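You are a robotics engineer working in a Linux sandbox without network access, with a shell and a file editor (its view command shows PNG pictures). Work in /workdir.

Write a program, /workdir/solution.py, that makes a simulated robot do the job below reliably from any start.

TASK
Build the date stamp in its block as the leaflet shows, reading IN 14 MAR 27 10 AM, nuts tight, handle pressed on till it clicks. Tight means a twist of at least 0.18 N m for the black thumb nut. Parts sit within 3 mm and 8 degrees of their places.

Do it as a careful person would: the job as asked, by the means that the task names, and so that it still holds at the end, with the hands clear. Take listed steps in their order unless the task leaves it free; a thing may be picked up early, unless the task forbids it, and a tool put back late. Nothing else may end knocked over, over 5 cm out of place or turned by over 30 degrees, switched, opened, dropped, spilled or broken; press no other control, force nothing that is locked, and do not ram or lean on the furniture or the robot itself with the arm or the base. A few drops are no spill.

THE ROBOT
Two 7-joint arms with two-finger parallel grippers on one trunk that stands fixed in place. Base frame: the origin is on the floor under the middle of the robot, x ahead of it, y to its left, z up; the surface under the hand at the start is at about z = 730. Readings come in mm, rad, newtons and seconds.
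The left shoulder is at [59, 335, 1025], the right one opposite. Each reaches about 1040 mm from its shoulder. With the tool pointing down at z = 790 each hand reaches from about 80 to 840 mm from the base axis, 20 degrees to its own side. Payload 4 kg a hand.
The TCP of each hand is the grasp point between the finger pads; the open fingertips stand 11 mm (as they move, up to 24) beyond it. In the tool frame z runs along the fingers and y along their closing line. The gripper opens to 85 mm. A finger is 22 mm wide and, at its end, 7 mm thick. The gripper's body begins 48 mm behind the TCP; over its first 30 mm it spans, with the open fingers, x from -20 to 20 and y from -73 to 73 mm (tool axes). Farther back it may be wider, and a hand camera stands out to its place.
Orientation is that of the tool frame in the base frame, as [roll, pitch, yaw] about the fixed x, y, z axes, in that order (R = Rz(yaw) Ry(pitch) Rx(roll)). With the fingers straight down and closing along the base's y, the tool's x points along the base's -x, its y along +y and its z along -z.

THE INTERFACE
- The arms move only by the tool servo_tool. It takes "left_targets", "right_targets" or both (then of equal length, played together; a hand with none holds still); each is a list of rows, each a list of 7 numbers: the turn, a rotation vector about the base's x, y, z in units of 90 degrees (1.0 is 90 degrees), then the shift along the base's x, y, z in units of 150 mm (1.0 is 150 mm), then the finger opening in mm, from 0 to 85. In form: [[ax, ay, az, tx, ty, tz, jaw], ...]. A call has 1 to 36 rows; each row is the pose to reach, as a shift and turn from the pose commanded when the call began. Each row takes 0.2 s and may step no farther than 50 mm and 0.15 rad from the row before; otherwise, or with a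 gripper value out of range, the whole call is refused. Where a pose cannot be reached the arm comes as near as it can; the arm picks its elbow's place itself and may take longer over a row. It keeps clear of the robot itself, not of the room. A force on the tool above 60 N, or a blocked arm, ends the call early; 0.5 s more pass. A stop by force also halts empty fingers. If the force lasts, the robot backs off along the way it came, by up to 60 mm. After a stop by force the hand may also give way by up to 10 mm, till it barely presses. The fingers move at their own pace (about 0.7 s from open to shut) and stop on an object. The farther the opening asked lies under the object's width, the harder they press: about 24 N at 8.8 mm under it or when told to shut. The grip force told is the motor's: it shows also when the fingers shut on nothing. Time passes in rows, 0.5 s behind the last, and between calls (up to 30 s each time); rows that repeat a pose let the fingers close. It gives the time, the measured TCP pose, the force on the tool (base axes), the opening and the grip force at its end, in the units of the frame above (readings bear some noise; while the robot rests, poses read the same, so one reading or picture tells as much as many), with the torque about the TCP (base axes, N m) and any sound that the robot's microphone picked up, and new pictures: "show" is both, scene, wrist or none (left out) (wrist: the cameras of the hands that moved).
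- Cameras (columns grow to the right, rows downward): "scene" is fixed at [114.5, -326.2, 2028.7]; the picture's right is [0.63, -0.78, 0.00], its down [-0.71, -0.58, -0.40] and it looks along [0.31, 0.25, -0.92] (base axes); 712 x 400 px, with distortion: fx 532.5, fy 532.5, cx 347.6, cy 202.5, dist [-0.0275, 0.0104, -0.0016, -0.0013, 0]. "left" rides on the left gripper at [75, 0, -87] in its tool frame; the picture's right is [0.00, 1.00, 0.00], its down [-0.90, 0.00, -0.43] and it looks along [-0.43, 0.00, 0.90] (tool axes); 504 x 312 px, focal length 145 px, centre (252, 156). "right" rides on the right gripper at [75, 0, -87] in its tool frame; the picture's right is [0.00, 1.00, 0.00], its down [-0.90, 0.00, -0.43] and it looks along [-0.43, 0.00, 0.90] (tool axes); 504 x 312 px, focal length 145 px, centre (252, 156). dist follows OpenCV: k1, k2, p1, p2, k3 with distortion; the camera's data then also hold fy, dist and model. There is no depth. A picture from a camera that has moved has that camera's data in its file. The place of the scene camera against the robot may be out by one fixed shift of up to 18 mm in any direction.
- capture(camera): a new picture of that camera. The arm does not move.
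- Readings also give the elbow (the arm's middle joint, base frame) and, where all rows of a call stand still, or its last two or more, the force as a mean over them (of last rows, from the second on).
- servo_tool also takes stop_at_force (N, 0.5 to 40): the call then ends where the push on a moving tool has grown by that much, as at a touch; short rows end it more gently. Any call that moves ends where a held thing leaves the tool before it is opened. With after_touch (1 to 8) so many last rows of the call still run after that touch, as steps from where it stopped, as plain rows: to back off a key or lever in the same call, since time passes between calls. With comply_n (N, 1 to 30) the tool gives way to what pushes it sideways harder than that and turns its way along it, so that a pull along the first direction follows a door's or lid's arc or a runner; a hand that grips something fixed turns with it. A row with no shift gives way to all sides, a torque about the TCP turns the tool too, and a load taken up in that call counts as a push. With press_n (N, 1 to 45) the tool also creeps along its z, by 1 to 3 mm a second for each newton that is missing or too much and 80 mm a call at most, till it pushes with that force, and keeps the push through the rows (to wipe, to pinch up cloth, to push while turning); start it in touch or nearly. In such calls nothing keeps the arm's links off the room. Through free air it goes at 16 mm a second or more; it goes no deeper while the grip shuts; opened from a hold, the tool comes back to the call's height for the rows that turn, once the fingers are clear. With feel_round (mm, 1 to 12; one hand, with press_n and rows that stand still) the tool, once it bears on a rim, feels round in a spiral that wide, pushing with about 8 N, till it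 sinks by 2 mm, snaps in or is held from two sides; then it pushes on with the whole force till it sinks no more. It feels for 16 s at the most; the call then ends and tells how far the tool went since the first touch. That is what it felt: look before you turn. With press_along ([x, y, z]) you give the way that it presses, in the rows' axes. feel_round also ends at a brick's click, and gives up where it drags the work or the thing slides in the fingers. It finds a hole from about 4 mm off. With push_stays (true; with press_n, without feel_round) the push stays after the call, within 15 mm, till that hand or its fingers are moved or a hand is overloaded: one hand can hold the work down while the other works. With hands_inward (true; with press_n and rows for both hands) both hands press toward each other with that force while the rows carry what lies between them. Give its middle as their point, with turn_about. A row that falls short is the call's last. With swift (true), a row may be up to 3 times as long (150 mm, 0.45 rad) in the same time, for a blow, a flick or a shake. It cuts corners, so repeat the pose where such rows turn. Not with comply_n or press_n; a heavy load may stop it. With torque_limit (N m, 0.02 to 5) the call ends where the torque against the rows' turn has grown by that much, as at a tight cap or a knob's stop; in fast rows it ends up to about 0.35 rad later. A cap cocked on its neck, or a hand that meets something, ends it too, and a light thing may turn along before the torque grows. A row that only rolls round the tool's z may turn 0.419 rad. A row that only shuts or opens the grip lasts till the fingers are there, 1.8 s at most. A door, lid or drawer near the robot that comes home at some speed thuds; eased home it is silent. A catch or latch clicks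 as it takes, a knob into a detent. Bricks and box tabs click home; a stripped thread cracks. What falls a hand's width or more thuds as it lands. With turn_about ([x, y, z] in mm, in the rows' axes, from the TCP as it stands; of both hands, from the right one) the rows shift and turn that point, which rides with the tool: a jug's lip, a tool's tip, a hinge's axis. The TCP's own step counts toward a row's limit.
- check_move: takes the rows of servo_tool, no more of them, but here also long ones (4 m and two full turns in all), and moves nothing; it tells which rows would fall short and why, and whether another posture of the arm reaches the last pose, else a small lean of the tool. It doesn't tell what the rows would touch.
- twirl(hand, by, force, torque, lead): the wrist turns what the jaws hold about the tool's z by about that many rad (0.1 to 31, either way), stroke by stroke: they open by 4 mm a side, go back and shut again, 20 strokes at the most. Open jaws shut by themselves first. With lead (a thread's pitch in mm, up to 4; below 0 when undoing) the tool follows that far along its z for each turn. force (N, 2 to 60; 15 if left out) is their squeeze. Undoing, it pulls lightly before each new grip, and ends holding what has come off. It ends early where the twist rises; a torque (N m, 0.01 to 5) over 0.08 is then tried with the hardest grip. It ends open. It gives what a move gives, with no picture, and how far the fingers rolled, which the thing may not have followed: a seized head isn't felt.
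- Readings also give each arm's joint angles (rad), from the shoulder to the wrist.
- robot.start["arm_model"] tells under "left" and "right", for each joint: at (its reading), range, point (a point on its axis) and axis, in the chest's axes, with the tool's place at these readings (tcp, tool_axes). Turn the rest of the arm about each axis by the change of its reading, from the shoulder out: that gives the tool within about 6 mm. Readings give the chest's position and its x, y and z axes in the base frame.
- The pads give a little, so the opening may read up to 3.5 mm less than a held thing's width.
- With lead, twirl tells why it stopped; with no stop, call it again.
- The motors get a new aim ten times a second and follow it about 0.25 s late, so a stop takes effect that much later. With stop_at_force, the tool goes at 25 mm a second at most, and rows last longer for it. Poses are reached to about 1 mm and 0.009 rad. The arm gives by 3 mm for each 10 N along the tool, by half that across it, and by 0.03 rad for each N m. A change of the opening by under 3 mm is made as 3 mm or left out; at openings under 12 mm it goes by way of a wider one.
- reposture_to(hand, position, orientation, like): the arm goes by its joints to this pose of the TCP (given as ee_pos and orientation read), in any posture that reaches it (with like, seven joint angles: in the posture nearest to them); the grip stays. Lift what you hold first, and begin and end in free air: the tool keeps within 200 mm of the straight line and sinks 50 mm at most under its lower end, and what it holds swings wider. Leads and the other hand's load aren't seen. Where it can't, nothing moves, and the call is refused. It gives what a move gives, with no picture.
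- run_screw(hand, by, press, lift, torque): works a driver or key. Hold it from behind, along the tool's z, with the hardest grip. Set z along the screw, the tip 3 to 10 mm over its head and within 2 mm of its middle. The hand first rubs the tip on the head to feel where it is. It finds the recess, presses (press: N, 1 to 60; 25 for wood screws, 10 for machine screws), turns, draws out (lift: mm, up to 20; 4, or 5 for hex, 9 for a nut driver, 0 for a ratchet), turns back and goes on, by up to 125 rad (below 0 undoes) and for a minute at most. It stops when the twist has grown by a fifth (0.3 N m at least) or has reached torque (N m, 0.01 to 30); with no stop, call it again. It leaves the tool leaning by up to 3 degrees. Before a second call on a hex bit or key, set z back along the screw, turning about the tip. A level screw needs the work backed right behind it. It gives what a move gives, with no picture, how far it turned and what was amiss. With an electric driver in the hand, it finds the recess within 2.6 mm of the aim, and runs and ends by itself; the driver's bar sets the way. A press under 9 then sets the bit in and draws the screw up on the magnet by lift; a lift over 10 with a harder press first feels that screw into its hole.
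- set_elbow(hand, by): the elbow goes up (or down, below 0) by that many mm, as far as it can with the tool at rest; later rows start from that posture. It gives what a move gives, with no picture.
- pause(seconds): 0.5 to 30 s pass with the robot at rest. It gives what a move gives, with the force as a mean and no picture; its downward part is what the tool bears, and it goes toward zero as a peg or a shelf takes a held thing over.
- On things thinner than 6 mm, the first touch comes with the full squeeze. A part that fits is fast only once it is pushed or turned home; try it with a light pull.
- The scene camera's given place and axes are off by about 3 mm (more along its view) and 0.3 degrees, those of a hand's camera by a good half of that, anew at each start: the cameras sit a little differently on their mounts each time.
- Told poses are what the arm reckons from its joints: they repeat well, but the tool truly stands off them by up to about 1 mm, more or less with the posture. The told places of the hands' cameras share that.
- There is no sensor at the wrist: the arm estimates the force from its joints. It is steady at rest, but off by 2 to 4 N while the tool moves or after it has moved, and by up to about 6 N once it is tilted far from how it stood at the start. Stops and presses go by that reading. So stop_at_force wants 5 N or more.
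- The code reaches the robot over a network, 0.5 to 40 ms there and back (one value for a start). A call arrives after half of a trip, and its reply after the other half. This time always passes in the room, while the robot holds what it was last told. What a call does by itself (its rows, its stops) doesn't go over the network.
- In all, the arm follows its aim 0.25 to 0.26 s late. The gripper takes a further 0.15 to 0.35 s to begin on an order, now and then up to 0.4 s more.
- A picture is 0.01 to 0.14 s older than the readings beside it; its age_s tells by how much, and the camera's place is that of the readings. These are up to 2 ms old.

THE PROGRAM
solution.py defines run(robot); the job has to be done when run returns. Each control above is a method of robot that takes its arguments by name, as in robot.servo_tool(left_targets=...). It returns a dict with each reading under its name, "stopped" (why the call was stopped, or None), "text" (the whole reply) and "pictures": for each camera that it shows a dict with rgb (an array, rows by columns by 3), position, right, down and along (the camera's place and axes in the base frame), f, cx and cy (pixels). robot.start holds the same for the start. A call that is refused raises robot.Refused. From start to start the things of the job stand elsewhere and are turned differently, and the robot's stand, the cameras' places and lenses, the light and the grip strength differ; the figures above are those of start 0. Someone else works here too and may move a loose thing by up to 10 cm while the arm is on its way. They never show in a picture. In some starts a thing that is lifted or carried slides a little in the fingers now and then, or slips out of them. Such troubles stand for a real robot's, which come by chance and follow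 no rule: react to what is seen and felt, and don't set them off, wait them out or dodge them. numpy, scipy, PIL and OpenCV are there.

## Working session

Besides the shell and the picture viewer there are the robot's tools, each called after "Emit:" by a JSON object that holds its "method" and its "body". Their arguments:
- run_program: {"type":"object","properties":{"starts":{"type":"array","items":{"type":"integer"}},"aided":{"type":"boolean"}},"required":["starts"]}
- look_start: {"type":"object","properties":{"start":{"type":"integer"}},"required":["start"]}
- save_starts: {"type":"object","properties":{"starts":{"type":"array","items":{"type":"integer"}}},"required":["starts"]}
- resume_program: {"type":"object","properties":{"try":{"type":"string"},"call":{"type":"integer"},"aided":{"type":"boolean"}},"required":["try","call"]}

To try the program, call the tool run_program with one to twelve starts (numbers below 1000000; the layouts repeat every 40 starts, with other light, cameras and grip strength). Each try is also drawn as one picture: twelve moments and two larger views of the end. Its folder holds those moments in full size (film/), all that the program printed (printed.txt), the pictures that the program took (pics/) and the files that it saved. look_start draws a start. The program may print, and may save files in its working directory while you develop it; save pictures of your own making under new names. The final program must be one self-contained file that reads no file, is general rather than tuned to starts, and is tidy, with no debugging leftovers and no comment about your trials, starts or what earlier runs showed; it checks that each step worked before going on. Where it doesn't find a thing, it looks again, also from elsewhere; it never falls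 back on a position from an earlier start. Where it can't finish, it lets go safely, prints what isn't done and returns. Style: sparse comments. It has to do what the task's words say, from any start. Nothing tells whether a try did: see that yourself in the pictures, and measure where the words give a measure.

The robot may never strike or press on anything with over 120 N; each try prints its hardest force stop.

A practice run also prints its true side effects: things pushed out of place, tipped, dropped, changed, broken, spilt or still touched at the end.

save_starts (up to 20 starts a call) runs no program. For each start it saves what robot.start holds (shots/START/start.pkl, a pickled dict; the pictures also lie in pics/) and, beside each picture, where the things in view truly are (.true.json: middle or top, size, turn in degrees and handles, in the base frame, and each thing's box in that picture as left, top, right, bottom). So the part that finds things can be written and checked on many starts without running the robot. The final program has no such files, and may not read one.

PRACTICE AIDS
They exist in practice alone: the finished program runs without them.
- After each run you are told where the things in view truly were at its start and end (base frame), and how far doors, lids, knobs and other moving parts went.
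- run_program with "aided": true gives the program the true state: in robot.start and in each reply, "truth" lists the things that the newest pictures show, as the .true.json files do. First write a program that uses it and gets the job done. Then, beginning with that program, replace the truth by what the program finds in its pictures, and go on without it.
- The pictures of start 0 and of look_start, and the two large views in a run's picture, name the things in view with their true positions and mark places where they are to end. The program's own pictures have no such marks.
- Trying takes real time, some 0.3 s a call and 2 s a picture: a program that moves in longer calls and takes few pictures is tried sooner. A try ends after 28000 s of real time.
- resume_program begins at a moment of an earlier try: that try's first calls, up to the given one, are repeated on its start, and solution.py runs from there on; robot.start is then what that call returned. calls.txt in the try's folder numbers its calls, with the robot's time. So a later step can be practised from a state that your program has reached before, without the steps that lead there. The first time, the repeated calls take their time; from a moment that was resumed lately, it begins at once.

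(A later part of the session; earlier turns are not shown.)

```bash
cd /workdir; cat src/e_arm.py src/f_plan.py
```

```text
# ---------------------------------------------------------------- arms

WRIST = 309.5
REACH = 727.0


def between(a, b, laps=0, step=40.0):
    """Poses from a to b, rolling about the tool's axis the short way plus so many laps."""
    swing = rotvec(aligning(a.R[:, 2], b.R[:, 2]))
    roll = heading((turned(swing) @ a.R).T @ b.R[:, 0]) + 360 * laps
    length, tilt = np.linalg.norm(b.p - a.p), np.degrees(np.linalg.norm(swing))
    turn = 18.0 if length + tilt < 0.01 else 8.0
    n = int(max(1, np.ceil(length / step), np.ceil(np.hypot(roll, tilt) / turn)))
    return [Pose(a.p + (b.p - a.p) * t, turned(swing * t) @ a.R @ spin(Z, roll * t)) for t in np.arange(1, n + 1) / n]


class Arm:
    def __init__(self, robot, name):
        self.robot, self.name = robot, name
        self.side = 1 if name == "left" else -1
        model = robot.start["arm_model"][name]
        chest = Pose(robot.start["chest position"], np.transpose(robot.start["chest axes"]))
        self.zero = np.array(model["at"])
        self.limits = np.degrees(model["range"])
        self.points = chest(model["point"])
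        self.axes = np.array([unit(chest.R @ a) for a in model["axis"]])
        self.tool = chest @ Pose(model["tcp"], np.transpose(model["tool_axes"]))
        self.shoulder = self.points[1]
        self.read(robot.start)
        self.aim = self.pose
        self.jaw = min(85.0, self.width)
        self.lens, self.table_tint, self.held = LENS, None, None

    def read(self, reply):
        def get(key):
            return np.array(reply[f"{self.name}_{key}"], float)
        self.reply = reply
        self.pose = Pose(get("ee_pos"), Rotation.from_euler("xyz", get("orientation")).as_matrix())
        self.force, self.joints, self.elbow = get("contact_force"), get("joint angles"), get("elbow")
        self.width, self.squeeze = float(get("grip_width")), float(get("finger_force"))
        return reply

    def call(self, control, **args):
        """Runs one of the robot's own routines, which leave the aim where the tool is."""
        self.read(getattr(self.robot, control)(hand=self.name, **args))
        self.aim = self.pose
        return self.reply

    def spare_reach(self, pose):
        return REACH - np.linalg.norm(pose.p - WRIST * pose.R[:, 2] - self.shoulder)

    def within_reach(self, pose):
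        out = pose.p - WRIST * pose.R[:, 2] - self.shoulder
        excess = np.hypot(*out[:2]) - np.sqrt(REACH ** 2 - out[2] ** 2)
        return pose.shifted(-max(0, excess) * unit(flat(out)))

    def forward(self, joints):
        R, shift, points, axes = np.eye(3), np.zeros(3), [], []
        for axis, point, change in zip(self.axes, self.points, np.degrees(joints - self.zero)):
            points.append(R @ point + shift)
            axes.append(R @ axis)
            R = R @ spin(axis, change)
            shift = points[-1] - R @ point
        return Pose(shift, R) @ self.tool, np.array(points), np.array(axes)

    def solve(self, joints, goal, rounds=4, tolerance=0.2):
        """The nearest joints for a pose, as the servo finds them; with the miss in mm and the free direction."""
        for _ in range(rounds):
            now, points, axes = self.forward(joints)
            jacobian = np.vstack([np.cross(axes, now.p - points).T / 1000, axes.T])
            error = np.r_[(goal.p - now.p) / 1000, rotvec(goal.R @ now.R.T)]
            step = jacobian.T @ np.linalg.solve(jacobian @ jacobian.T + 1e-4 * np.eye(6), error)
            joints = joints + step * min(1, 0.3 / (np.abs(step).max() + 1e-9))
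            if np.abs(step).max() < tolerance:
                break
        return joints, 1000 * np.linalg.norm(error[:3]), jacobian

    def room(self, joints):
        """Degrees to the nearest joint limit, or to where the wrist would flip over."""
        q = np.degrees(joints)
        return min((q - self.limits[:, 0]).min(), (self.limits[:, 1] - q).min(), abs(q[5]) - 9)

    def sag(self, joints):
        """How far the elbow has swung from its highest place, in degrees."""
        points = self.forward(joints)[1]
        line = points[5] - self.shoulder
        return angle(np.cross(line, points[3] - self.shoulder), np.cross(line, Z))

    def raised(self, joints):
        """The joints with the elbow as high as the limits leave room for, if that is worth the move."""
        best, sag = joints, self.sag(joints)
        first, goal = sag, self.forward(joints)[0]
        while first > 38 and sag > 8:
            free = 0.25 * np.linalg.svd(self.solve(best, goal, 1)[2])[2][-1]
            trial = self.solve(min(best + free, best - free, key=self.sag), goal, 1)[0]
            if self.sag(trial) > sag - 1 or self.room(trial) < min(18, self.room(best)):
                break
            best, sag = trial, self.sag(trial)
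        return best if first - sag > 15 else None

    def trace(self, joints, poses):
        """Foresees the joints along a path; gives the last ones and the least room to a limit."""
        room = 180.0
        for goal in poses:
            joints = self.solve(joints, goal)[0]
            room = min(room, self.room(joints))
            if room < -25:
                return joints, room
            higher = self.raised(joints)
            joints = joints if higher is None else higher
        joints, miss, _ = self.solve(joints, poses[-1], 6, 0.01)
        return joints, (room if miss < 4 else -90.0)

    def route(self, goals, start=None, joints=None):
        """Poses through the goals, each turn taken the way round that the wrist allows."""
        start = start or self.aim
        joints = self.joints if joints is None else joints
        poses, least = [], 180.0
        for goal in goals:
            options = []
            for laps in (0, 1, -1):
                leg = [self.within_reach(pose) for pose in between(start, goal, laps)]
                if laps and len(leg) > 44:
                    continue
                end, room = self.trace(joints, leg)
                options.append((room, leg, end))
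                if room > 5:
                    break
            room, leg, joints = max(options, key=lambda option: option[0])
            poses, least, start = poses + leg, min(least, room), goal
        return poses, joints, least

    def passable(self, room):
        return room > min(3, self.room(self.joints) - 2)

    def can_visit(self, goals):
        return all(self.spare_reach(goal) > 0 for goal in goals) and self.passable(self.route(goals)[2])

    def play(self, poses, jaw=None, **options):
        """Sends poses as rows; gives why the robot stopped early, or None."""
        self.jaw = self.jaw if jaw is None else float(np.clip(jaw, 0, 85))
        poses = list(poses)
        while poses:
            rows = []
            while poses and len(rows) < 36:
                turn = rotvec(poses[0].R @ self.aim.R.T)
                if rows and np.linalg.norm(turn) > 2.7:
                    break
                last = poses.pop(0)
                rows.append([float(v) for v in (*turn / (np.pi / 2), *(last.p - self.aim.p) / 150, self.jaw)])
            self.read(self.robot.servo_tool(**{f"{self.name}_targets": rows}, **options))
            astray = np.linalg.norm(self.pose.p - last.p) > 4 or np.linalg.norm(rotvec(self.pose.R @ last.R.T)) > 0.04
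            stopped = self.reply["stopped"] or ("fell short" if astray and "press_n" not in options else None)
            self.aim = self.pose if stopped or "press_n" in options else last
            if self.held and self.width < 6:
                raise Slipped(f"the {self.held.shape.name} slipped out of the fingers")
            if stopped:
                return stopped
        return None

    def move(self, poses, jaw=None):
        """Follows a route, raising the elbow wherever turning has swung it low."""
        while poses:
            joints = self.joints
            for count, pose in enumerate(poses, 1):
                joints = self.solve(joints, pose)[0]
                if self.raised(joints) is not None:
                    break
            stopped, poses = self.play(poses[:count], jaw), poses[count:]
            if stopped:
                raise Failed(f"the {self.name} arm did not arrive ({stopped})")
            higher = self.raised(self.joints)
            if higher is not None:
                aim = self.aim
                self.call("set_elbow", by=float(self.forward(higher)[1][3, 2] - self.forward(self.joints)[1][3, 2]))
                note("elbow", aim.inv() @ self.pose, np.degrees(higher), np.degrees(self.joints), self.reply["text"])
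                poses = poses or [aim]

    def lower(self, goal, step):
        """Goes down to the goal or to a touch; gives how far above the goal the tool is."""
        for _ in range(3):
            before = self.pose.p[2]
            stopped = self.line(goal, step, stop_at_force=6)
            if not stopped or before - self.pose.p[2] < 1 or self.pose.p[2] - goal.p[2] < 3.5:
                break
        return self.pose.p[2] - goal.p[2]

    def line(self, goal, step=40.0, jaw=None, **options):
        return self.play(between(self.aim, goal, step=step), jaw, **options)

    def grip(self, jaw):
        self.play([self.aim], jaw)

    def settle(self, goal, tolerance=0.3):
        """Trims the aim until the measured pose is over the goal."""
        for _ in range(4):
            miss = flat(goal.p - self.pose.p)
            if np.linalg.norm(miss) < tolerance:
                return
            self.play([self.aim.shifted(0.7 * miss)])

    def picture(self):
        self.play([self.aim], show="wrist")
        view = View(self.reply["pictures"][self.name], self.pose, self.lens, self.width, self.table_tint)
        self.table_tint = view.table_tint if self.table_tint is None else self.table_tint
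        return view



# ---------------------------------------------------------------- grasps and places

class Relief:
    """The heights of the things on the table, seen from above, in cells of 2 mm."""

    def __init__(self, things):
        self.grown = {0: np.full((500, 800), TABLE, np.float32)}
        for thing in things:
            points = thing.pose(thing.shape.skin)
            np.maximum.at(self.grown[0], self.cells(points), points[:, 2])

    @staticmethod
    def cells(points):
        return tuple(np.clip(((points[:, :2] - [150, -800]) / 2).round().astype(int), 0, [499, 799]).T)

    def room(self, points, margin=2):
        """How far the points could sink, staying margin mm to the side of everything."""
        if margin not in self.grown:
            disc = cv2.getStructuringElement(cv2.MORPH_ELLIPSE, (margin + 1, margin + 1))
            self.grown[margin] = cv2.dilate(self.grown[0], disc)
        return (points[:, 2] - self.grown[margin][self.cells(points)]).min()


@dataclass
class Grasp:
    tool: Pose
    width: float
    opening: float
    cost: float


def closings(thing):
    """Lines along which the fingers may close on a round thing."""
    axis = thing.pose.R[:, 2]
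    if abs(axis[2]) > 0.97:
        return [unit(np.cross(axis, spin(Z, a) @ X)) for a in range(0, 180, 30)]
    return [spin(axis, a) @ unit(np.cross(axis, Z)) for a in (0, 25, -25)]


def holds(thing):
    """Where a loose thing may be taken: point, closing line and a cost."""
    shape, pose = thing.shape, thing.pose
    x, y, z = pose.R.T
    if shape is NUT:
        return [(pose.p, line, 0) for line in closings(thing)]
    if shape is HANDLE:
        points = [(18, 0)] if z[2] > 0.9 else [(-20, 0), (18, 4)]
        return [(pose([0, 0, height]), line, cost) for height, cost in points for line in closings(thing)]
    if shape.slug:
        height = 10 if z[2] > 0.9 else -5 if z[2] < -0.9 else 5
        return [(pose([0, 0, height]), x, 0), (pose([0, 0, height]), y, 0), (pose([0, 0, 1]), z, 6)] + (
            [(pose([0, 0, -2]), line, 8) for line in (x, y)] if abs(z[2]) < 0.9 else [])
    return [(pose([along, 0, 2 if shape is HEAD else 1]), y, abs(along) / 3) for along in (0, 12, -12, 24, -24)]


def ups(shape, held):
    """Directions in a held thing that may point up when it is put down: wanted, lying, as it hangs."""
    lying = [X, -X, Y, -Y] if shape.slug else [unit(flat(-held.R[2]))] if shape is HANDLE else []
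    return [Z], lying, [-held.R[2]]


def can_level(up):
    """Whether the hand stays off the table with this direction of the tool pointing up."""
    return abs(up[1]) < 0.3 and angle(up, -Z) < (66 if up[0] > 0 else 39)


def grip_on(thing, tool, opening, around, whole):
    """Raises a tool pose until the hand is clear, and measures what the pads would then hold."""
    local = (tool.inv() @ thing.pose)(thing.shape.skin)
    across = local[(np.abs(local[:, 0]) < 11) & (local[:, 2] < 24), 1]
    if not len(across):
        return None
    width = np.ptp(across)
    shut = int(min(width, 60))
    tool = tool @ Pose([0, across.min() + width / 2, 24 - fingertip(shut)])
    pads, rest = hand_skin(shut, shut + opening)
    room = min(around.room(tool(pads), 4 if opening > 8 else 2) - 1.3, whole.room(tool(rest), 6) - 4)
    tool = tool.shifted(-min(room, 0) * Z)
    local = (tool.inv() @ thing.pose)(thing.shape.skin)
    across = local[(np.abs(local[:, 0]) < 11) & (local[:, 2] < fingertip(shut) - 0.5), 1]
    if room < -9 or len(across) < 8:
        return None
    patch = 4 * min((across < across.min() + 2).sum(), (across > across.max() - 2).sum())
    if patch < 24 or np.ptp(across) < width - 2.5:
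        return None
    return Grasp(tool, np.ptp(across), shut + opening, (100 - min(patch, 100)) / 10 - min(room, 0) / 2)


def loose_grasps(arm, thing, things):
    """Grasps for moving a thing to a free place, the best first."""
    around, whole, grasps = Relief([t for t in things if t is not thing]), Relief(things), []
    for (point, line, cost), sign in itertools.product(holds(thing), (1, -1)):
        y = sign * line
        for lean, roll in itertools.product((0, 12, -12, 26, -26, 37, -37), (0, 9, -9, 17, -17)):
            if abs(y[2]) > 0.55:
                break
            z = spin(y, lean) @ unit(y[2] * y - Z)
            R = np.column_stack([np.cross(y, z), y, z])
            straight = Pose(point - 19 * z + 30 * Z, R)
            R = R @ spin(X, roll)
            tool = Pose(point - 19 * R[:, 2], R)
            needless = roll and arm.spare_reach(straight) > 0 and abs(y[2]) < 0.2
            if needless or arm.spare_reach(tool.shifted(30 * Z)) < 0:
                continue
            held = tool.inv() @ thing.pose
            levels = [any(can_level(held.R @ up) for up in group) for group in ups(thing.shape, held)]
            for opening in (14, 7):
                grasp = grip_on(thing, tool, opening, around, whole)
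                if grasp:
                    grasp.cost += (cost + angle(R[:, 2], -Z) / 12 + abs(roll) / 2 + 3 * (opening < 8)
                                   + (0 if levels[0] else 9 if levels[1] or thing.shape is NUT else 25))
                    grasps.append(grasp)
    return sorted(grasps, key=lambda grasp: grasp.cost)


def fitting_grasps(thing, things):
    """Upright grasps from which a thing that stands level can go into the stamp, the best first."""
    shape = thing.shape
    around, whole = Relief([t for t in things if t is not thing]), Relief(things)
    tip = 6 if shape.slug else {HEAD: -1.5, BAR: -3, NUT: -4, HANDLE: 11}[shape]
    aside = max(0, 9 - shape.boxes[0][1][0]) if shape.slug else 0
    grasps = []
    for yaw in range(0, 360, 30) if shape in (NUT, HANDLE) else (180, 0):
        for opening in (14, 7):
            tool = thing.pose @ Pose([aside, 0, tip + 24], tool_down(yaw))
            grasp = grip_on(thing, tool, opening, around, whole)
            if grasp and grasp.tool.p[2] < tool.p[2] + 1:
                grasps.append(replace(grasp, cost=3 * (opening < 8) + (shape.slug and yaw == 0)))
    return sorted(grasps, key=lambda grasp: grasp.cost)


def centred(shape, held):
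    """The pose in the tool frame that a thing takes when the pads close on it."""
    line = held.R[1]
    if shape in (NUT, HANDLE):
        line = unit(flat(line))
    else:
        line = np.where(np.abs(line) == np.abs(line).max(), np.sign(line), 0)
    held = Pose(20 * Z, aligning(held.R @ line, Y)) @ held.shifted(-20 * Z)
    across = held(shape.skin)[:, 1]
    return held.shifted(-(across.min() + across.max()) / 2 * Y)


def free_places(arm, shape, held, things, near):
    """Poses on bare table for a held thing, as upright as the grasp allows, the best first."""
    relief, hand = Relief(things), np.vstack(hand_skin(20, 50))
    spots = [np.array([x, y, TABLE + 1]) for x in (390, 430, 470) for y in range(-320, 201, 40)]
    rooms = [max([r for r in range(30, 131, 20) if relief.room(spot + r * DISC, 10) > 0], default=0) for spot in spots]
    costs = [np.linalg.norm(spot - near) / 40 + (130 - room) / 4 for spot, room in zip(spots, rooms)]
    for rank, group in enumerate(ups(shape, held)):
        places = []
        for up, k, yaw in itertools.product(group, np.argsort(costs)[:4], range(0, 360, 15)):
            pose = Pose(spots[k], spin(Z, yaw) @ aligning(up, Z))
            pose = pose.shifted((TABLE - pose(shape.skin)[:, 2].min()) * Z)
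            tool = pose @ held.inv()
            tilt, room = angle(tool.R[:, 2], -Z), relief.room(tool(hand))
            if tilt > 70 or room < (-15 if rank == 2 else -1) or relief.room(pose(shape.skin), 8) < -1:
                continue
            cost = costs[k] + tilt / 10
            if tilt > 20:
                cost += angle(flat(tool.R[:, 2]), -arm.side * Y) / 6
            elif rank:
                cost += angle(pose.R[:, 2], -arm.side * Y) / 6
            else:
                cost += min(angle(pose.R[:, 0], s * (spin(Z, -60) @ X)) for s in (1, -1)) / 12
            places.append((cost, pose.shifted(max(0, -room - 1) * Z)))
        yield from (pose for _, pose in sorted(places, key=lambda place: place[0])[:30])


DISC = np.array([r * spin(Z, a) @ X for r in np.arange(0, 1.01, 0.125) for a in range(0, 360, 10)])
```

```bash
cd /workdir; cat src/g_hands.py
```

```text
# ---------------------------------------------------------------- looking, taking and putting down

COUNTS = {BLOCK: 1, CASE: 1, TRAY: 1, HEAD: 1, BAR: 1, HANDLE: 1, NUT: 2,
          **{SLUGS[slot.colour]: 2 if slot.other_text else 1 for slot in SLOTS}}
SURVEY = {"left": [(540, 300), (690, 280), (680, 80), (540, 60)],
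          "right": [(540, -130), (680, -130), (690, -400), (540, -420)]}


def slot_of(shape):
    return next(slot for slot in SLOTS if slot.colour == shape.colour)


def nested(shape, other):
    return (shape is HEAD or shape.slug) and other is BLOCK or shape.slug and other is HEAD


def apart(a, b):
    return np.linalg.norm(a.pose.p - b.pose.p)


class Bench:
    """The two arms and what is known of the table."""

    def __init__(self, robot):
        self.left, self.right = Arm(robot, "left"), Arm(robot, "right")
        self.things, self.built, self.parked, self.failed_grasps = [], [], set(), []
        self.surveys = 0

    def of(self, shape):
        return [thing for thing in self.things if thing.shape is shape and thing not in self.built]

    def outline(self, arm, jaw):
        points = list(hand_skin(*sorted(4 * round(w / 4) for w in (arm.width, arm.width if arm.held else jaw))))
        return np.vstack(points + ([arm.held.pose(arm.held.shape.skin)] if arm.held else []))

    def plan_travel(self, arm, goal, jaw):
        """A route over everything to a pose, with the room it leaves the joints."""
        relief, points, start = Relief(self.things), self.outline(arm, jaw), arm.aim
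        middle = unit(flat(start.p + goal.p - 2 * arm.shoulder)) * 520 + arm.shoulder
        detours = [[], [start.upright()], [goal.upright()], [Pose(middle, start.upright().R), Pose(middle, goal.upright().R)]]
        plans = []
        for detour in detours:
            height = min(start.p[2], goal.p[2])
            for _ in range(4):
                ends = [pose.at_height(max(height, pose.p[2])) for pose in (start, goal)]
                goals = [pose.at_height(height + 20) for pose in detour] + ends[1:]
                lack = 10 - min(relief.room(pose(points), 14) for pose in ends[:1] + arm.route(goals, ends[0])[0])
                if lack < 0.5:
                    break
                height = max(height + lack, min(end.p[2] for end in ends) + lack)
            goals = [ends[0]] * int(height > start.p[2]) + goals + [goal] * int(height > goal.p[2])
            poses, _, room = arm.route(goals)
            plans.append((room, poses))
            if arm.passable(room):
                break
        return max(plans, key=lambda plan: plan[0])

    def travel(self, arm, goal, jaw=85):
        """Moves over everything to a pose, with the other arm out of the way."""
        if goal.p[2] < 940:
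            self.park(self.left if arm is self.right else self.right)
        self.parked.discard(arm)
        room, poses = self.plan_travel(arm, goal, jaw)
        if room < 0 and not arm.held:
            self.unwind(arm)
            room, poses = self.plan_travel(arm, goal, jaw)
        if room < 0:
            raise Failed(f"the {arm.name} arm has no way to get there")
        rising = len(list(itertools.takewhile(lambda pose: np.linalg.norm(flat(pose.p - arm.aim.p)) < 0.01
                                              and np.allclose(pose.R, arm.aim.R), poses)))
        if not arm.held and abs(jaw - arm.width) > 5 and 0 < rising < len(poses):
            arm.move(poses[:rising])
            poses = poses[rising:]
        arm.move(poses, None if arm.held else jaw)

    def park(self, arm):
        if arm not in self.parked:
            self.travel(arm, Pose([370, arm.side * 480, 950], tool_down(arm.side * 70)))
            self.parked.add(arm)

    def unwind(self, arm):
        """High above the table, takes the arm back to the posture that it began in."""
        note('unwind')
        arm.play(arm.route([arm.aim.at_height(max(880, arm.aim.p[2])), Pose([450, arm.side * 330, 1060], arm.aim.upright().R)])[0])
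        if arm.pose.p[2] > 1000:
            arm.call("reposture_to", position=[450, arm.side * 330, 1060], orientation=[np.pi, 0, np.pi],
                     like=arm.zero.tolist())

    def survey(self):
        """Looks over the whole table; each further survey looks from other places."""
        shift = np.array([(0, 0, 0), (-70, 70, 0), (-30, -80, 30)][self.surveys % 3])
        views = []
        for arm in (self.left, self.right):
            own = []
            for x, y in SURVEY[arm.name]:
                self.travel(arm, arm.within_reach(Pose(shift + [x, y, 865], tool_down(arm.side * 20))))
                own.append(arm.picture())
            arm.lens = calibrated_lens(own)
            for view in own:
                view.camera = view.tool @ arm.lens
            views += own
        self.surveys += 1
        self.things = [thing for thing in self.things if thing in self.built or (self.built and thing.shape is BLOCK)]
        self.things += find_leaflet(views)
        shapes = [shape for shape in COUNTS if not (self.built and shape is BLOCK)]
        self.scan(views, shapes, np.array([620, -90]), np.array([270, 560]), self.surveys > 1)
        for thing in self.things:
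            if thing.shape.slug and thing.upright:
                thing.favour = 0.1 * read_slug(thing, views, slot_of(thing.shape))[2]

    def scan(self, views, shapes, centre, span, tall=False):
        """Replaces what is known of these shapes around a centre by what the views show."""
        for shape in shapes:
            old = [t for t in self.of(shape) if (np.abs(t.pose.p[:2] - centre[:2]) < span - 5).all()]
            self.things = [thing for thing in self.things if thing not in old]
            room = COUNTS[shape] - sum(thing.shape is shape for thing in self.built)
            hiding = [t for t in self.things if t.shape in (CASE, BLOCK) or t in self.built]
            found = find(shape, views, centre[:2] - span, centre[:2] + span, COUNTS[shape], hiding, tall) if room else []
            for thing in found:
                large = [t for t in self.things if t.shape is shape or not t.shape.slug or t in self.built]
                if thing.score > (0.25 if shape in (BLOCK, CASE, TRAY) else 0.38) and not any(
                        overlaps(thing, other) for other in large if not nested(shape, other.shape)):
                    thing.favour = next((t.favour for t in old if apart(t, thing) < 10), 0.0)
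                    self.things.append(thing)
            surplus = sorted(self.of(shape), key=lambda thing: (thing in found, merit(thing)))[::-1][room:]
            self.things = [thing for thing in self.things if thing not in surplus]

    def look(self, arm, point, yaw, height=0.0, spread=0.0):
        """Pictures of a point from four sides."""
        relief, points, poses = Relief(self.things), np.vstack(hand_skin(84, 84)), []
        outward = heading(point - arm.shoulder)
        for turn in sorted((arm.side * (yaw + 90 * k - outward) - 5) % 360 + 5 for k in range(4)):
            R = tool_down(outward + arm.side * min(turn, 315))
            for back in (0, 20, 45, 75, 110):
                spot = point + spread * R[:, 0] - back * X
                pose = arm.within_reach(Pose(spot, R).at_height(max(point[2] + 38, TABLE + 52) + height))
                lift = max(0, 11 - relief.room(pose(points), 16))
                if lift < 45:
                    break
            poses.append(arm.within_reach(pose.shifted(lift * Z)))
        if len(arm.route(poses[-1:])[0]) < len(arm.route(poses[:1])[0]):
            poses.reverse()
        views = []
        for pose in poses:
            for turn in (0, 25, -25):
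                if self.plan_travel(arm, Pose(pose.p, spin(Z, turn) @ pose.R), 85)[0] > 0:
                    self.travel(arm, Pose(pose.p, spin(Z, turn) @ pose.R))
                    views.append(arm.picture())
                    break
        if len(views) < 2:
            raise Failed(f"the {arm.name} arm cannot look there")
        return views

    def examine(self, arm, thing):
        """Looks closely at a thing; gives it as now seen, or None if it is no longer there."""
        shape, point = thing.shape, thing.pose.p
        side = thing.pose.R[:, 0] if abs(thing.pose.R[2, 2]) > 0.7 else thing.pose.R[:, 2]
        long = shape in (HEAD, BAR, BLOCK)
        views = self.look(arm, point, heading(side) + 45 * long, 15 * long)
        for neighbour in [t for t in self.things if t.shape not in (shape, BLOCK, CASE, TRAY, LEAFLET, HEAD, BAR)]:
            if neighbour not in self.built and apart(neighbour, thing) < 60:
                for seen in find(neighbour.shape, views, neighbour.pose.p - 45, neighbour.pose.p + 45)[:1]:
                    if seen.score > 0.5 and apart(seen, neighbour) < 15:
                        neighbour.pose, neighbour.level = seen.pose, seen.level
        self.scan(views, [shape], point, 135 if long else 70 if shape is HANDLE else 45, point[2] > TABLE + 28)
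        note("examined", arm.name, thing, "->", *[t for t in self.of(shape) if apart(t, thing) < 60])
        for seen in self.of(shape):
            if apart(seen, thing) < 25:
                return seen, views
        self.search(arm, shape, point)
        return None, views

    def search(self, arm, shape, point):
        views = self.look(arm, np.array([point[0], point[1], TABLE]), 20, 70, 25)
        self.scan(views, [shape], point, 200 if shape in (HEAD, BAR, BLOCK) else 150, True)

    def choose(self, shape):
        """The loose thing of this shape that is most likely the wanted one."""
        for _ in range(3):
            things = [thing for thing in self.of(shape) if thing.favour > -0.025]
            if things:
                return max(things, key=lambda thing: thing.favour + 0.001 * thing.score)
            self.survey()
        raise GiveUp(f"the {shape.name} was not found")

    def first_feasible(self, arm, grasps, onward=lambda grasp: []):
        def cost(grasp):
            return grasp.cost + 6 * sum(
                np.linalg.norm(grasp.tool.p - tool.p) < 12 and abs(grasp.tool.R[:, 1] @ tool.R[:, 1]) > 0.95
                for tool in self.failed_grasps)
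        for grasp in sorted(grasps, key=cost)[:25]:
            if arm.can_visit([grasp.tool.shifted(25 * Z), grasp.tool] + onward(grasp)):
                return grasp
        return None

    def pick(self, arm, thing, grasp):
        room = Relief(self.things).room(grasp.tool(np.vstack(hand_skin(84, 84))), 14)
        self.travel(arm, arm.within_reach(grasp.tool.shifted(max(20, 10 - room) * Z)))
        others = [t for t in self.things if t is not thing and apart(t, thing) < 130]
        check = fit_edges(thing.shape, thing.pose, [arm.picture()], (2, 2, 0.5, 1, 1, 2), (3, 2, 1.5), others)
        if check.score < 0.25 or apart(check, thing) > 3:
            raise Failed(f"the {thing.shape.name} is not where it was seen")
        self.failed_grasps.append(grasp.tool)
        arm.grip(grasp.opening)
        arm.move(arm.route([grasp.tool.at_height(arm.aim.p[2])])[0])
        if arm.lower(grasp.tool, 3.0) > 2.5:
            raise Failed(f"the fingers met something beside the {thing.shape.name}")
        arm.grip(0)
        if abs(arm.width - grasp.width + 0.5) > 3.5:
            raise Failed(f"the grip on the {thing.shape.name} reads {arm.width:.0f} mm")
        self.things.remove(thing)
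        arm.held = replace(thing, pose=centred(thing.shape, arm.pose.inv() @ thing.pose))
        note("gripped", arm.name, arm.held, grasp.cost, grasp.width, arm.width, arm.pose.inv() @ grasp.tool, arm.picture() and "")
        arm.move(arm.route([arm.aim.shifted(25 * Z)])[0])
        self.failed_grasps.clear()

    def set_down(self, arm):
        held = arm.held
        near = (arm.pose.p + [430, -60, TABLE]) / 2
        for pose in free_places(arm, held.shape, held.pose, self.things, near):
            tool = pose @ held.pose.inv()
            if arm.can_visit([tool.shifted(40 * Z), tool]):
                break
        else:
            raise Failed(f"there is no free place for the {held.shape.name}")
        self.travel(arm, tool.shifted(15 * Z))
        arm.lower(tool.shifted(-3 * Z), 1.5)
        self.let_go(arm, Thing(held.shape, pose, 1.0, True, held.favour))

    def let_go(self, arm, thing, gap=18):
        arm.held = None
        self.things.append(thing)
        arm.grip(arm.width + gap)
        arm.move(arm.route([arm.aim.shifted(-35 * arm.aim.R[:, 2])])[0])

    def take(self, shape, targets):
        """Ends with the thing upright in the right hand; gives the one of the target poses that suits."""
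        shunned = None
        for _ in range(10):
            thing = self.choose(shape)
            near = self.right.spare_reach(Pose(thing.pose.p + 55 * Z, tool_down(0))) > 0
            arm = self.right if thing.pose.p[1] < -20 or (near and thing.upright) else self.left
            if arm is shunned:
                arm = self.left if arm is self.right else self.right
            thing, views = self.examine(arm, thing)
            if not thing:
                continue
            sure = True
            if shape.slug and thing.upright:
                turned_right, margin, thing.favour = read_slug(thing, views, slot_of(shape))
                thing.pose, sure = turned_right.pose, margin > 0.06
                if thing is not self.choose(shape):
                    continue
            if arm is self.right and thing.upright and sure:
                for target in targets:
                    def onward(grasp):
                        return [(target @ thing.pose.inv() @ grasp.tool).shifted(up * Z) for up in (25, 0)]
                    grasp = self.first_feasible(arm, fitting_grasps(thing, self.things), onward)
                    if grasp:
                        self.pick(arm, thing, grasp)
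                        return target
            grasp = self.first_feasible(arm, loose_grasps(arm, thing, self.things))
            shunned = None if grasp else arm
            if grasp:
                self.pick(arm, thing, grasp)
                self.set_down(arm)
        raise Failed(f"the {shape.name} could not be taken")

    def recover(self):
        """After a mishap: puts down what is still held, and notes where a lost thing fell."""
        for arm in (self.left, self.right):
            if arm in self.parked:
                continue
            if arm.held and arm.width < 6:
                fallen = Pose(arm.pose.p).at_height(TABLE + 10)
                shape, arm.held = arm.held.shape, None
                arm.line(arm.aim.shifted(15 * Z))
                self.search(arm, shape, fallen.p)
            elif arm.held:
                self.set_down(arm)
            else:
                arm.grip(max(arm.jaw, min(85, arm.width + 8)))
                arm.line(arm.within_reach(arm.aim.shifted(25 * Z)))
            if arm.joints[5] < 0 or arm.room(arm.joints) < 3:
                self.unwind(arm)
```

```bash
cd /workdir; cat src/h_job.py; cat dev.py; cat n.sh tr.sh rp.py resume.py
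```

```text
# ---------------------------------------------------------------- the job

TIGHT = 0.25


class Job(Bench):
    def __init__(self, robot):
        super().__init__(robot)
        self.block = self.head = self.trouble = None
        self.nuts, self.done = {}, []

    def retry(self, step):
        for _ in range(7):
            try:
                if self.trouble:
                    self.recover()
                    if isinstance(self.trouble, Moved):
                        self.find_stamp_again()
                self.trouble = None
                return step()
            except Failed as trouble:
                self.trouble = self.trouble if isinstance(self.trouble, Moved) else trouble
                print(f"Trying again: {trouble}.")
        raise GiveUp("it kept going wrong")

    def find_stamp_again(self):
        old = self.block
        self.search(self.right, BLOCK, old.pose.p)
        self.block = self.choose(BLOCK)
        self.carry_along(self.block.pose @ old.pose.inv())
        self.ready_block()

    def carry_along(self, shift):
        for thing in self.built:
            thing.pose = shift @ thing.pose

    def reach_to_spare(self, block):
        return min(self.right.spare_reach(Pose(block([x, 0, 90]), tool_down(0))) for x in STUDS)

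    def ready_block(self):
        for _ in range(6):
            old = self.choose(BLOCK)
            seen, views = self.examine(self.right, old)
            self.block = seen or self.choose(BLOCK)
            self.carry_along(self.block.pose @ old.pose.inv())
            if seen and self.reach_to_spare(seen.pose) > 0:
                return self.renew_head(views) if self.built else None
            if seen:
                self.draw_block_nearer()
        raise Failed("the block is not within reach")

    def draw_block_nearer(self):
        arm, block = self.right, self.block.pose
        relief = Relief([thing for thing in self.things if thing is not self.block and thing not in self.built])
        sole, home = block(box_skin((-92, -52, -9), (92, 52, -9), 5)), unit(flat(arm.shoulder - block.p))
        pulls = []
        for way in (spin(Z, a) @ home for a in range(-60, 61, 10)):
            length = next((d for d in range(5, 250, 5) if self.reach_to_spare(block.shifted(d * way)) > 4), 250)
            blocked = any(relief.room(sole + d * way, 4) < 0 for d in range(5, length + 6, 5))
            pulls.append((length + 300 * blocked, length * way))
        pull = min(pulls, key=lambda option: option[0])[1]
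        along = block.R[:, 0] @ unit(pull)
        spot = block([45 * along, 0, 4])
        outward = heading(-pull)
        tools = [Pose(spot - fingertip(16) * R[:, 2] + 11 * np.sin(np.radians(lean)) * Z, R)
                 for lean in (0, 8, 16, 24) for R in [tool_down(outward, lean)]]
        tool = next((tool for tool in tools if arm.spare_reach(tool.shifted(25 * Z)) > 0), tools[-1])
        self.travel(arm, tool.shifted(25 * Z), 16)
        arm.lower(tool.shifted(-2 * Z), 2.0)
        arm.line(arm.aim.shifted(pull + 12 * unit(pull)), step=3.5, press_n=18, press_along=[0, 0, -1])
        arm.line(arm.aim.shifted(25 * Z - 2 * unit(pull)))
        self.block.pose = block.shifted(pull)
        self.carry_along(Pose(pull))

    def lower_onto(self, base, target, depth):
        """Brings the held part over its place on the base and lowers it; gives how high it stays."""
        arm, held = self.right, self.right.held
        hover = (target @ held.pose.inv()).shifted((depth + 6) * Z)
        self.travel(arm, hover)
        view = arm.picture()
        seen = fit_edges(held.shape, view.tool @ held.pose, [view], (2, 0.2, 0.7, 0.3, 3, 0.3), (5, 4, 3, 2, 1.5, 1.5),
                         held=True, axes=view.tool.R)
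        stamp = [thing for thing in [self.block] + self.built if thing is not base]
        check = fit_edges(base.shape, base.pose, [view], (2, 2, 0.01, 0.01, 0.01, 2), (4, 3, 2, 1.5), stamp + [seen], True)
        note("hover", held.shape.name, view.tool.inv() @ seen.pose, held.pose, seen.score, base.pose.inv() @ check.pose, check.score)
        if check.score < 0.2 or apart(check, base) > 2.5:
            raise Moved("the stamp is not where it was seen")
        if seen.score > 0.45 and np.linalg.norm(seen.pose.p - view.tool(held.pose.p)) > 3.5:
            raise Failed(f"the {held.shape.name} has slid in the fingers")
        goal = target @ held.pose.inv()
        arm.line(goal.shifted((depth + 2) * Z))
        arm.settle(goal)
        trim = flat(arm.aim.p - goal.p)
        arm.lower(goal.shifted(trim - 1.5 * Z), 1.0)
        note("lowered", arm.pose.p - goal.p, arm.force)
        if arm.pose.p[2] - goal.p[2] > 0.5 * depth:
            arm.play([arm.aim], press_n=6, feel_round=2.5)
            note("felt", arm.pose.p - goal.p, arm.force, arm.reply["text"])
        return arm.pose.p[2] - goal.p[2]

    def install(self, shape, base, places, depth):
        arm, target = self.right, self.take(shape, [base.pose @ place for place in places])
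        part = Thing(shape, target, 1.0, True, arm.held.favour)
        try:
            if self.lower_onto(base, target, depth) > 0.6 * depth and shape is not HEAD:
                arm.line(arm.aim.shifted((depth + 8) * Z))
                raise Failed(f"the {shape.name} did not go in")
        except Slipped:
            if shape is NUT or np.linalg.norm(flat(arm.pose(arm.held.pose.p) - target.p)) > 5:
                raise
        return part

    def renew_head(self, views):
        seen = refine(HEAD, self.head.pose, views, True, [self.block] + self.built[1:], (3, 2, 1.5, 1.5))
        note("head", self.head.pose.inv() @ seen.pose, seen.score)
        if seen.score < 0.25:
            raise Moved("the stamp is not where it was seen")
        self.carry_along(seen.pose @ self.head.pose.inv())

    def confirm(self, part, point):
        """Looks at the stamp, checks the part that was fitted last and renews the head's pose."""
        views = self.look(self.right, point, heading(self.block.pose.R[:, 0]))
        others = [thing for thing in [self.block] + self.built if thing is not part]
        seen = refine(part.shape, part.pose, views, False, others, (4, 3, 2, 1.5, 1.5))
        note("confirm", part.shape.name, part.pose.inv() @ seen.pose, seen.score)
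        if seen.score < 0.3 or apart(seen, part) > 2.5 or angle(seen.pose.R[:, 2], Z) > 7:
            raise Failed(f"the {part.shape.name} does not sit in its place")
        if part.shape.slug:
            upright, margin, part.favour = read_slug(seen, views, slot_of(part.shape))
            note("read", upright is seen, margin, part.favour)
            if part.favour < -0.03 or (upright is not seen and margin > 0.06):
                raise Failed(f"the {part.shape.name} does not read as it should")
        self.built.append(part)
        self.head = self.built[0]
        self.renew_head(views)

    def fit_head(self):
        head = self.install(HEAD, self.block, [Pose(12 * Z)], 6)
        self.let_go(self.right, head, 10)
        self.confirm(head, head.pose([SLOTS[0].x, 0, 8]))

    def fit_slug(self, slot):
        slug = self.install(SLUGS[slot.colour], self.head, [Pose([slot.x, 0, 7])], 13)
        self.let_go(self.right, slug, 8)
        self.confirm(slug, self.head.pose([slot.x + 17 if slot is not SLOTS[-1] else 0, 0, 10]))

    def fit_bar(self):
        bar = self.install(BAR, self.head, [Pose(26 * Z, spin(Z, a)) for a in (0, 180)], 20)
        self.let_go(self.right, bar, 10)
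        self.confirm(bar, self.head.pose([0, 0, 25]))

    def start_nut(self, x):
        arm = self.right
        nut = self.install(NUT, self.head, [Pose([x, 0, 42], spin(Z, a)) for a in (0, 120, 240)], 6)
        arm.held = None
        self.things.append(nut)
        top = arm.pose.p[2]
        for _ in range(2):
            reply = arm.call("twirl", by=12.5, force=15, lead=1.0)
            note("twirl", arm.pose.p[2] - top, reply["text"])
        nut.pose = nut.pose.shifted((arm.pose.p[2] - top) * Z)
        arm.line(arm.aim.shifted(25 * Z), jaw=arm.width + 8)
        self.confirm(nut, nut.pose.p)
        self.nuts[x] = nut

    def tighten(self, x):
        arm, nut = self.right, self.nuts[x]
        tool = Pose(nut.pose.p + (fingertip(26) - 4) * Z, tool_down(-90))
        self.travel(arm, tool.shifted(20 * Z), 40)
        arm.lower(tool, 3.0)
        arm.settle(tool)
        for _ in range(3):
            reply = arm.call("twirl", by=20, force=15, torque=TIGHT, lead=1.0)
            note("twirl", arm.pose.p - tool.p, reply["text"])
            if reply["stopped"]:
                break
        nut.pose = self.head.pose @ Pose([x, 0, 36])
        arm.line(arm.aim.shifted(25 * Z), jaw=arm.width + 8)

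    def fit_handle(self):
        arm = self.right
        handle = self.install(HANDLE, self.head, [Pose(67 * Z, spin(Z, a)) for a in (0, 120, 240)], 9)
        self.let_go(arm, handle, 14)
        tool = Pose(handle.pose([0, 0, 35 + fingertip(0)]), arm.aim.R)
        self.travel(arm, tool.shifted(8 * Z), 0)
        note("touch", arm.lower(tool.shifted(-5 * Z), 1.0), arm.force)
        for push in (30, 45):
            arm.play([arm.aim] * 12, press_n=push)
            note("press", arm.pose.p - tool.p, arm.force, arm.reply["text"], list(arm.reply))
        arm.line(tool.shifted(8 * Z))
        note("touch", arm.lower(tool.shifted(-5 * Z), 1.0), arm.force)
        arm.line(tool.shifted(25 * Z))
        handle.pose = handle.pose.shifted(-3 * Z)
        self.confirm(handle, handle.pose([0, 0, -20]))

    def steps(self):
        yield "a look at the table", self.survey
        yield "the block", self.ready_block
        yield "the head", self.fit_head
        for slot in SLOTS:
            yield f"the slug {slot.text}", functools.partial(self.fit_slug, slot)
        yield "the clamp bar", self.fit_bar
        for side, x in zip(("left", "right"), STUDS):
            yield f"the {side} nut", functools.partial(self.start_nut, x)
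        for side, x in zip(("left", "right"), STUDS):
            yield f"tightening the {side} nut", functools.partial(self.tighten, x)
        yield "the handle", self.fit_handle

    def clear_hands(self):
        for arm in (self.left, self.right):
            with contextlib.suppress(Failed):
                if arm.held:
                    self.recover()
            with contextlib.suppress(Failed):
                self.park(arm)


def run(robot):
    job = Job(robot)
    try:
        for name, step in job.steps():
            if name not in job.done:
                job.retry(step)
                job.done.append(name)
                print(f"Done: {name}.")
    except GiveUp as trouble:
        print(f"Gave up, as {trouble}. Not done: {', '.join(name for name, _ in job.steps() if name not in job.done)}.")
    job.clear_hands()


# ---- development harness
import pickle as _pk, traceback as _tb, time as _time, sys as _sys, io as _io, zlib as _zl, base64 as _b64
_LOG=[];_NOTES=[];_CK={};_BASE=[0];RESUME=None
_SHAPES={s.name:s for s in [BLOCK,HEAD,BAR,NUT,HANDLE,CASE,TRAY,LEAFLET,*SLUGS.values()]}
def _fmt(a):
    if isinstance(a,Pose): return '<%s|%s>'%(' '.join('%.1f'%x for x in a.p),' '.join('%.1f'%x for x in np.degrees(rotvec(a.R))))
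    if isinstance(a,Thing): return '%s%s s%.2f%s'%(a.shape.name,_fmt(a.pose),a.score,'L'*a.level)
    if isinstance(a,np.ndarray): return '[%s]'%' '.join('%.1f'%x for x in a.ravel())
    if isinstance(a,(float,np.floating)): return '%.2f'%a
    if isinstance(a,str) and '\n' in a: return ' / '.join(l[:300] for l in a.split('\n') if not l.startswith(('left','right','chest','clock','truth')))
    return str(a)
def _n(): return _BASE[0]+len(_LOG)
def note(*a):
    _NOTES.append('#%d '%_n()+' '.join(map(_fmt,a)))
    if VERBOSE: _print(_NOTES[-1])
VERBOSE=False
_print=print
def print(*a):
    note(*a)
    if str(a[0]).startswith('Gave') and not VERBOSE: _print('#%d'%_n(),str(a[0])[:80])
def _key(rgb): return _zl.crc32(np.ascontiguousarray(rgb[:,:,:3]).tobytes())
class _Rec:
    def __init__(s,r): s._r=r;s.start=r.start;s.Refused=r.Refused
    def __getattr__(s,n):
        def f(**k):
            if _n()-max(_CK,default=0)>260: raise RuntimeError('step takes too long')
            o=getattr(s._r,n)(**k);q=dict(o);q['pictures']={c:{a:(_key(b) if a=='rgb' else b) for a,b in p.items()} for c,p in (o.get('pictures') or {}).items()}
            _LOG.append((n,k,q));return o
        return f
def _dump(job):
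    class P(_pk.Pickler):
        def persistent_id(s,o):
            if isinstance(o,Shape): return 's:'+o.name
            if isinstance(o,_Rec): return 'robot'
            if isinstance(o,type) and o in (Pose,Thing,Arm,Job,Grasp,Failed,Moved,Slipped): return 'c:'+o.__name__
    for a in (job.left,job.right): a.reply={k:v for k,v in a.reply.items() if k not in('pictures','truth')}
    b=_io.BytesIO();P(b).dump(job.__dict__);return _zl.compress(b.getvalue())
def _load(blob,robot):
    class U(_pk.Unpickler):
        def persistent_load(s,i): return robot if i=='robot' else _SHAPES[i[2:]] if i[0]=='s' else globals()[i[2:]]
    return U(_io.BytesIO(_zl.decompress(blob))).load()
_retry=Job.retry;_init=Job.__init__
def _retry2(self,step,*a):
    _CK[_n()]=_dump(self);note('CHECKPOINT');return _retry(self,step,*a)
def _init2(self,robot):
    global JOB
    JOB=self
    if RESUME:
        robot.start={**RESUME[2],**robot.start};_init(self,robot);self.__dict__.update(_load(RESUME[1],robot));_BASE[0]=RESUME[0]
    else: _init(self,robot)
Job.retry=_retry2;Job.__init__=_init2
_run=run
def run(robot):
    t0=_time.process_time();R=_Rec(robot)
    try: _run(R)
    except Exception: note(_tb.format_exc().replace('\n',' // '));_print('#%d CRASH'%_n(),_tb.format_exc()[-150:])
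    _print('last:',([n for n in _NOTES if ' Done' in n] or [''])[-1],'retries %d'%sum('Trying' in n for n in _NOTES))
    st=dict(R.start);st['pictures']={}
    _pk.dump(dict(start=st,log=_LOG,ck=_CK,base=_BASE[0]),open('log.pkl','wb'));open('notes.txt','w').write('\n'.join(_NOTES)+'\n')
#!/bin/sh
grep -v "elbow\|CHECK" /workdir/runs/$1*/notes.txt | awk -v a=$2 -v b=$3 '{k=substr($1,2)+0; if(k>=a&&k<=b) print}' | grep -E "${4:-.}" | cut -c1-${W:-190}
#!/bin/sh
# troubles of a run batch
for d in /workdir/runs/$1*; do echo "== $(basename $d) $(grep Done $d/notes.txt | tail -1 | cut -c1-50)"; grep -E "Trying|Gave|Traceback" $d/notes.txt | sed 's/Trying again: //;s/Traceback.*\(.\{120\}\)$/TB \1/' | cut -c1-140 | head -${2:-6}; done
"""Offline replay. from rp import *; R=Replay('019_start3',call); R.go()"""
import pickle,glob,types,sys,os,numpy as np,cv2
from PIL import Image
np.set_printoptions(suppress=True,precision=2,linewidth=150)
def program(path=None):
    M=types.ModuleType('M');sys.modules['M']=M
    src=open(path).read() if path else ''.join(open(f).read() for f in sorted(glob.glob('/workdir/src/*.py')))+open('/workdir/dev.py').read()
    open('/tmp/M%d.py'%os.getpid(),'w').write(src)
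    exec(compile(src,'/tmp/M%d.py'%os.getpid(),'exec'),M.__dict__);return M
class End(BaseException): pass
class Replay:
    class Refused(Exception): pass
    def __init__(s,run,call=0,own=False,stop=10**9,strict=True):
        s.dir=glob.glob('/workdir/runs/'+run+'*')[0];s.D=D=pickle.load(open(s.dir+'/log.pkl','rb'))
        s.M=M=program(s.dir+'/solution.py' if own else None);s.base=D['base'];s.stop=stop;s.strict=strict
        s.n=max([k for k in D['ck'] if k<=call] or [s.base]);s.start=D['start'];s._pics=None
        M.RESUME=(s.n,D['ck'][s.n],{});M.VERBOSE=True
    def pics(s):
        if s._pics is None:
            f=s.dir+'/picidx.pkl'
            if not os.path.exists(f): pickle.dump({s.M._key(np.array(Image.open(p))):p for p in glob.glob(s.dir+'/pics/*.png')},open(f,'wb'))
            s._pics=pickle.load(open(f,'rb'))
        return s._pics
    def entry(s,n):
        name,k,q=s.D['log'][n-1-s.base];q=dict(q);q['pictures']={c:{**p,'rgb':np.array(Image.open(s.pics()[p['rgb']]))[:,:,:3]} for c,p in q['pictures'].items()}
        return name,k,q
    def __getattr__(s,name):
        def f(**k):
            if s.n-s.base>=len(s.D['log']) or s.n>=s.stop: raise End('end of log')
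            s.n+=1;n0,k0,q=s.entry(s.n)
            same=n0==name and k.keys()==k0.keys() and all(np.shape(k[a])==np.shape(k0[a]) and np.allclose(k[a],k0[a],atol=.02) for a in k if a.endswith('targets'))
            if not same and (s.strict or n0!=name or k.get('show')!=k0.get('show')): raise End('diverged at %d'%s.n)
            return q
        return f
    def go(s):
        try: s.M._run(s.M._Rec(s))
        except End as e: print('--',e)
        return s.M.JOB
    def view(s,n,lens=True):
        name,k,q=s.entry(n);(h,p),=q['pictures'].items();M=s.M
        st=M._load(s.D['ck'][max(s.D['ck'])],None);a=st[h];a.read(q)
        v=M.View(p,a.pose,a.lens,a.width,a.table_tint);v.truth=q.get('truth');v.n=n;return v
    def piccalls(s,a,b): return [n for n in range(max(a,s.base+1),min(b,s.base+len(s.D['log']))+1) if s.D['log'][n-1-s.base][2]['pictures']]
def draw(v,things,scale=3,box=None,at=None):
    im=cv2.resize(v.rgb.clip(0,255).astype(np.uint8)[:,:,::-1],None,fx=scale,fy=scale,interpolation=cv2.INTER_CUBIC)
    for t in things:
        p=t.pose(t.shape.edges[:,:3]);e=t.shape.edges;eye=t.pose.inv()(v.camera.p)-e[:,:3];f=np.c_[(e[:,6:9]*eye).sum(1),(e[:,9:12]*eye).sum(1)]>0
        for u in v.project(p[(f[:,0]!=f[:,1])|(f.all(1)&(e[:,12]>0))]): cv2.circle(im,tuple(((u+.5)*scale).astype(int).tolist()),1,(255,0,255),-1)
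    if box:
        u=(v.project(things[0].pose.p if at is None else np.array(at,float))*scale).astype(int)+box*scale;im=cv2.copyMakeBorder(im,*[box*scale]*4,0)
        u=np.clip(u,box*scale,np.array(im.shape[1::-1])-box*scale);im=im[u[1]-box*scale:u[1]+box*scale,u[0]-box*scale:u[0]+box*scale]
    return im
def grid(ims,cols=4,f='/workdir/v/a.png'):
    ims=list(ims);ims+=[np.zeros_like(ims[0])]*(-len(ims)%cols if len(ims)>cols else 0)
    cv2.imwrite(f,np.vstack([np.hstack(ims[i:i+cols]) for i in range(0,len(ims),cols)]))
"""resume.py RUN CALL: builds solution.py that goes on from that checkpoint"""
import sys,pickle,base64,subprocess,glob
run=glob.glob('runs/'+sys.argv[1]+'*')[0];D=pickle.load(open(run+'/log.pkl','rb'));n=max(k for k in D['ck'] if k<=int(sys.argv[2]))
subprocess.run(['./build.sh','dev.py']+sys.argv[3:])
st={k:D['start'][k] for k in('arm_model','chest position','chest axes')}
open('solution.py','a').write('\nRESUME=_pk.loads(_b64.b64decode(%r))\n'%base64.b64encode(pickle.dumps((n,D['ck'][n],st))))
print(run,'call',n)
```

```bash
cd /workdir; ./tr.sh 022 12; W=700 ./n.sh 022_start0 845 860 "press|touch|lowered"; cat ed.py cl.py
```

```text
== 022_start0 #874 Done: the handle.
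#597 the clamp bar slipped out of the fingers.
#817 the right arm cannot look there.
== 022_start2 #251 Done: the slug 14.
#287 the yellow slug does not sit in its place.
#406 the yellow slug could not be taken.
#512 TB /                                     ^^^^^^^^^^^^^^^^^^^^^^^^^^^^^^^^^^^^^^^^^ // RuntimeError: step takes too long // 
== 022_start3 #434 Done: the slug 27.
#55 the head slipped out of the fingers.
#451 there is no free place for the green slug.
#451 there is no free place for the green slug.
#451 there is no free place for the green slug.
#451 there is no free place for the green slug.
#451 there is no free place for the green slug.
#451 there is no free place for the green slug.
#451 there is no free place for the green slug.
#451 Gave up, as it kept going wrong. Not done: the slug 10, the slug AM, the clamp bar, the left nut, the right nut, tightening the left nu
== 022_start5 #501 Done: the slug AM.
#559 Gave up, as the clamp bar was not found. Not done: the clamp bar, the left nut, the right nut, tightening the left nut, tightening the 
#847 lowered [-0.3 0.3 -1.8] [-0.1 -0.3 0.1]
#852 touch 3.04 [-1.0 0.2 5.7]
#856 touch 1.74 [1.4 -0.7 29.8]
def sub(f,a,b):
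    f='/workdir/'+f;s=open(f).read();assert a in s,(f,a);open(f,'w').write(s.replace(a,b))
def cut(f,a,b,new):
    f='/workdir/'+f;s=open(f).read();i=s.index(a);j=s.index(b,i) if b else len(s);open(f,'w').write(s[:i]+new+s[j:])
"""cl.py RUN a b [truthname]: calls"""
from rp import *
R=Replay(sys.argv[1]);a,b=map(int,sys.argv[2:4])
for n in range(a,b+1):
    name,k,q=R.D['log'][n-1-R.base];h=k.get('hand') or ('left' if 'left_targets' in k else 'right')
    o={x:y for x,y in k.items() if x!='hand' and not x.endswith('targets')}
    T=[(t['centre'],t['tilt'],t['yaw']) for t in q.get('truth') or [] if len(sys.argv)>4 and sys.argv[4] in t['name']] if q['pictures'] else ''
    print(n,h[0],len(k.get(h+'_targets',[])) or name,o or '',np.array(q[h+'_ee_pos']),'F',np.round(q[h+'_contact_force']),'w',q[h+'_grip_width'],(q['stopped'] or '').replace('stopped in ','').replace(h+' hand','')[:45],q.get('heard',''),T)
```

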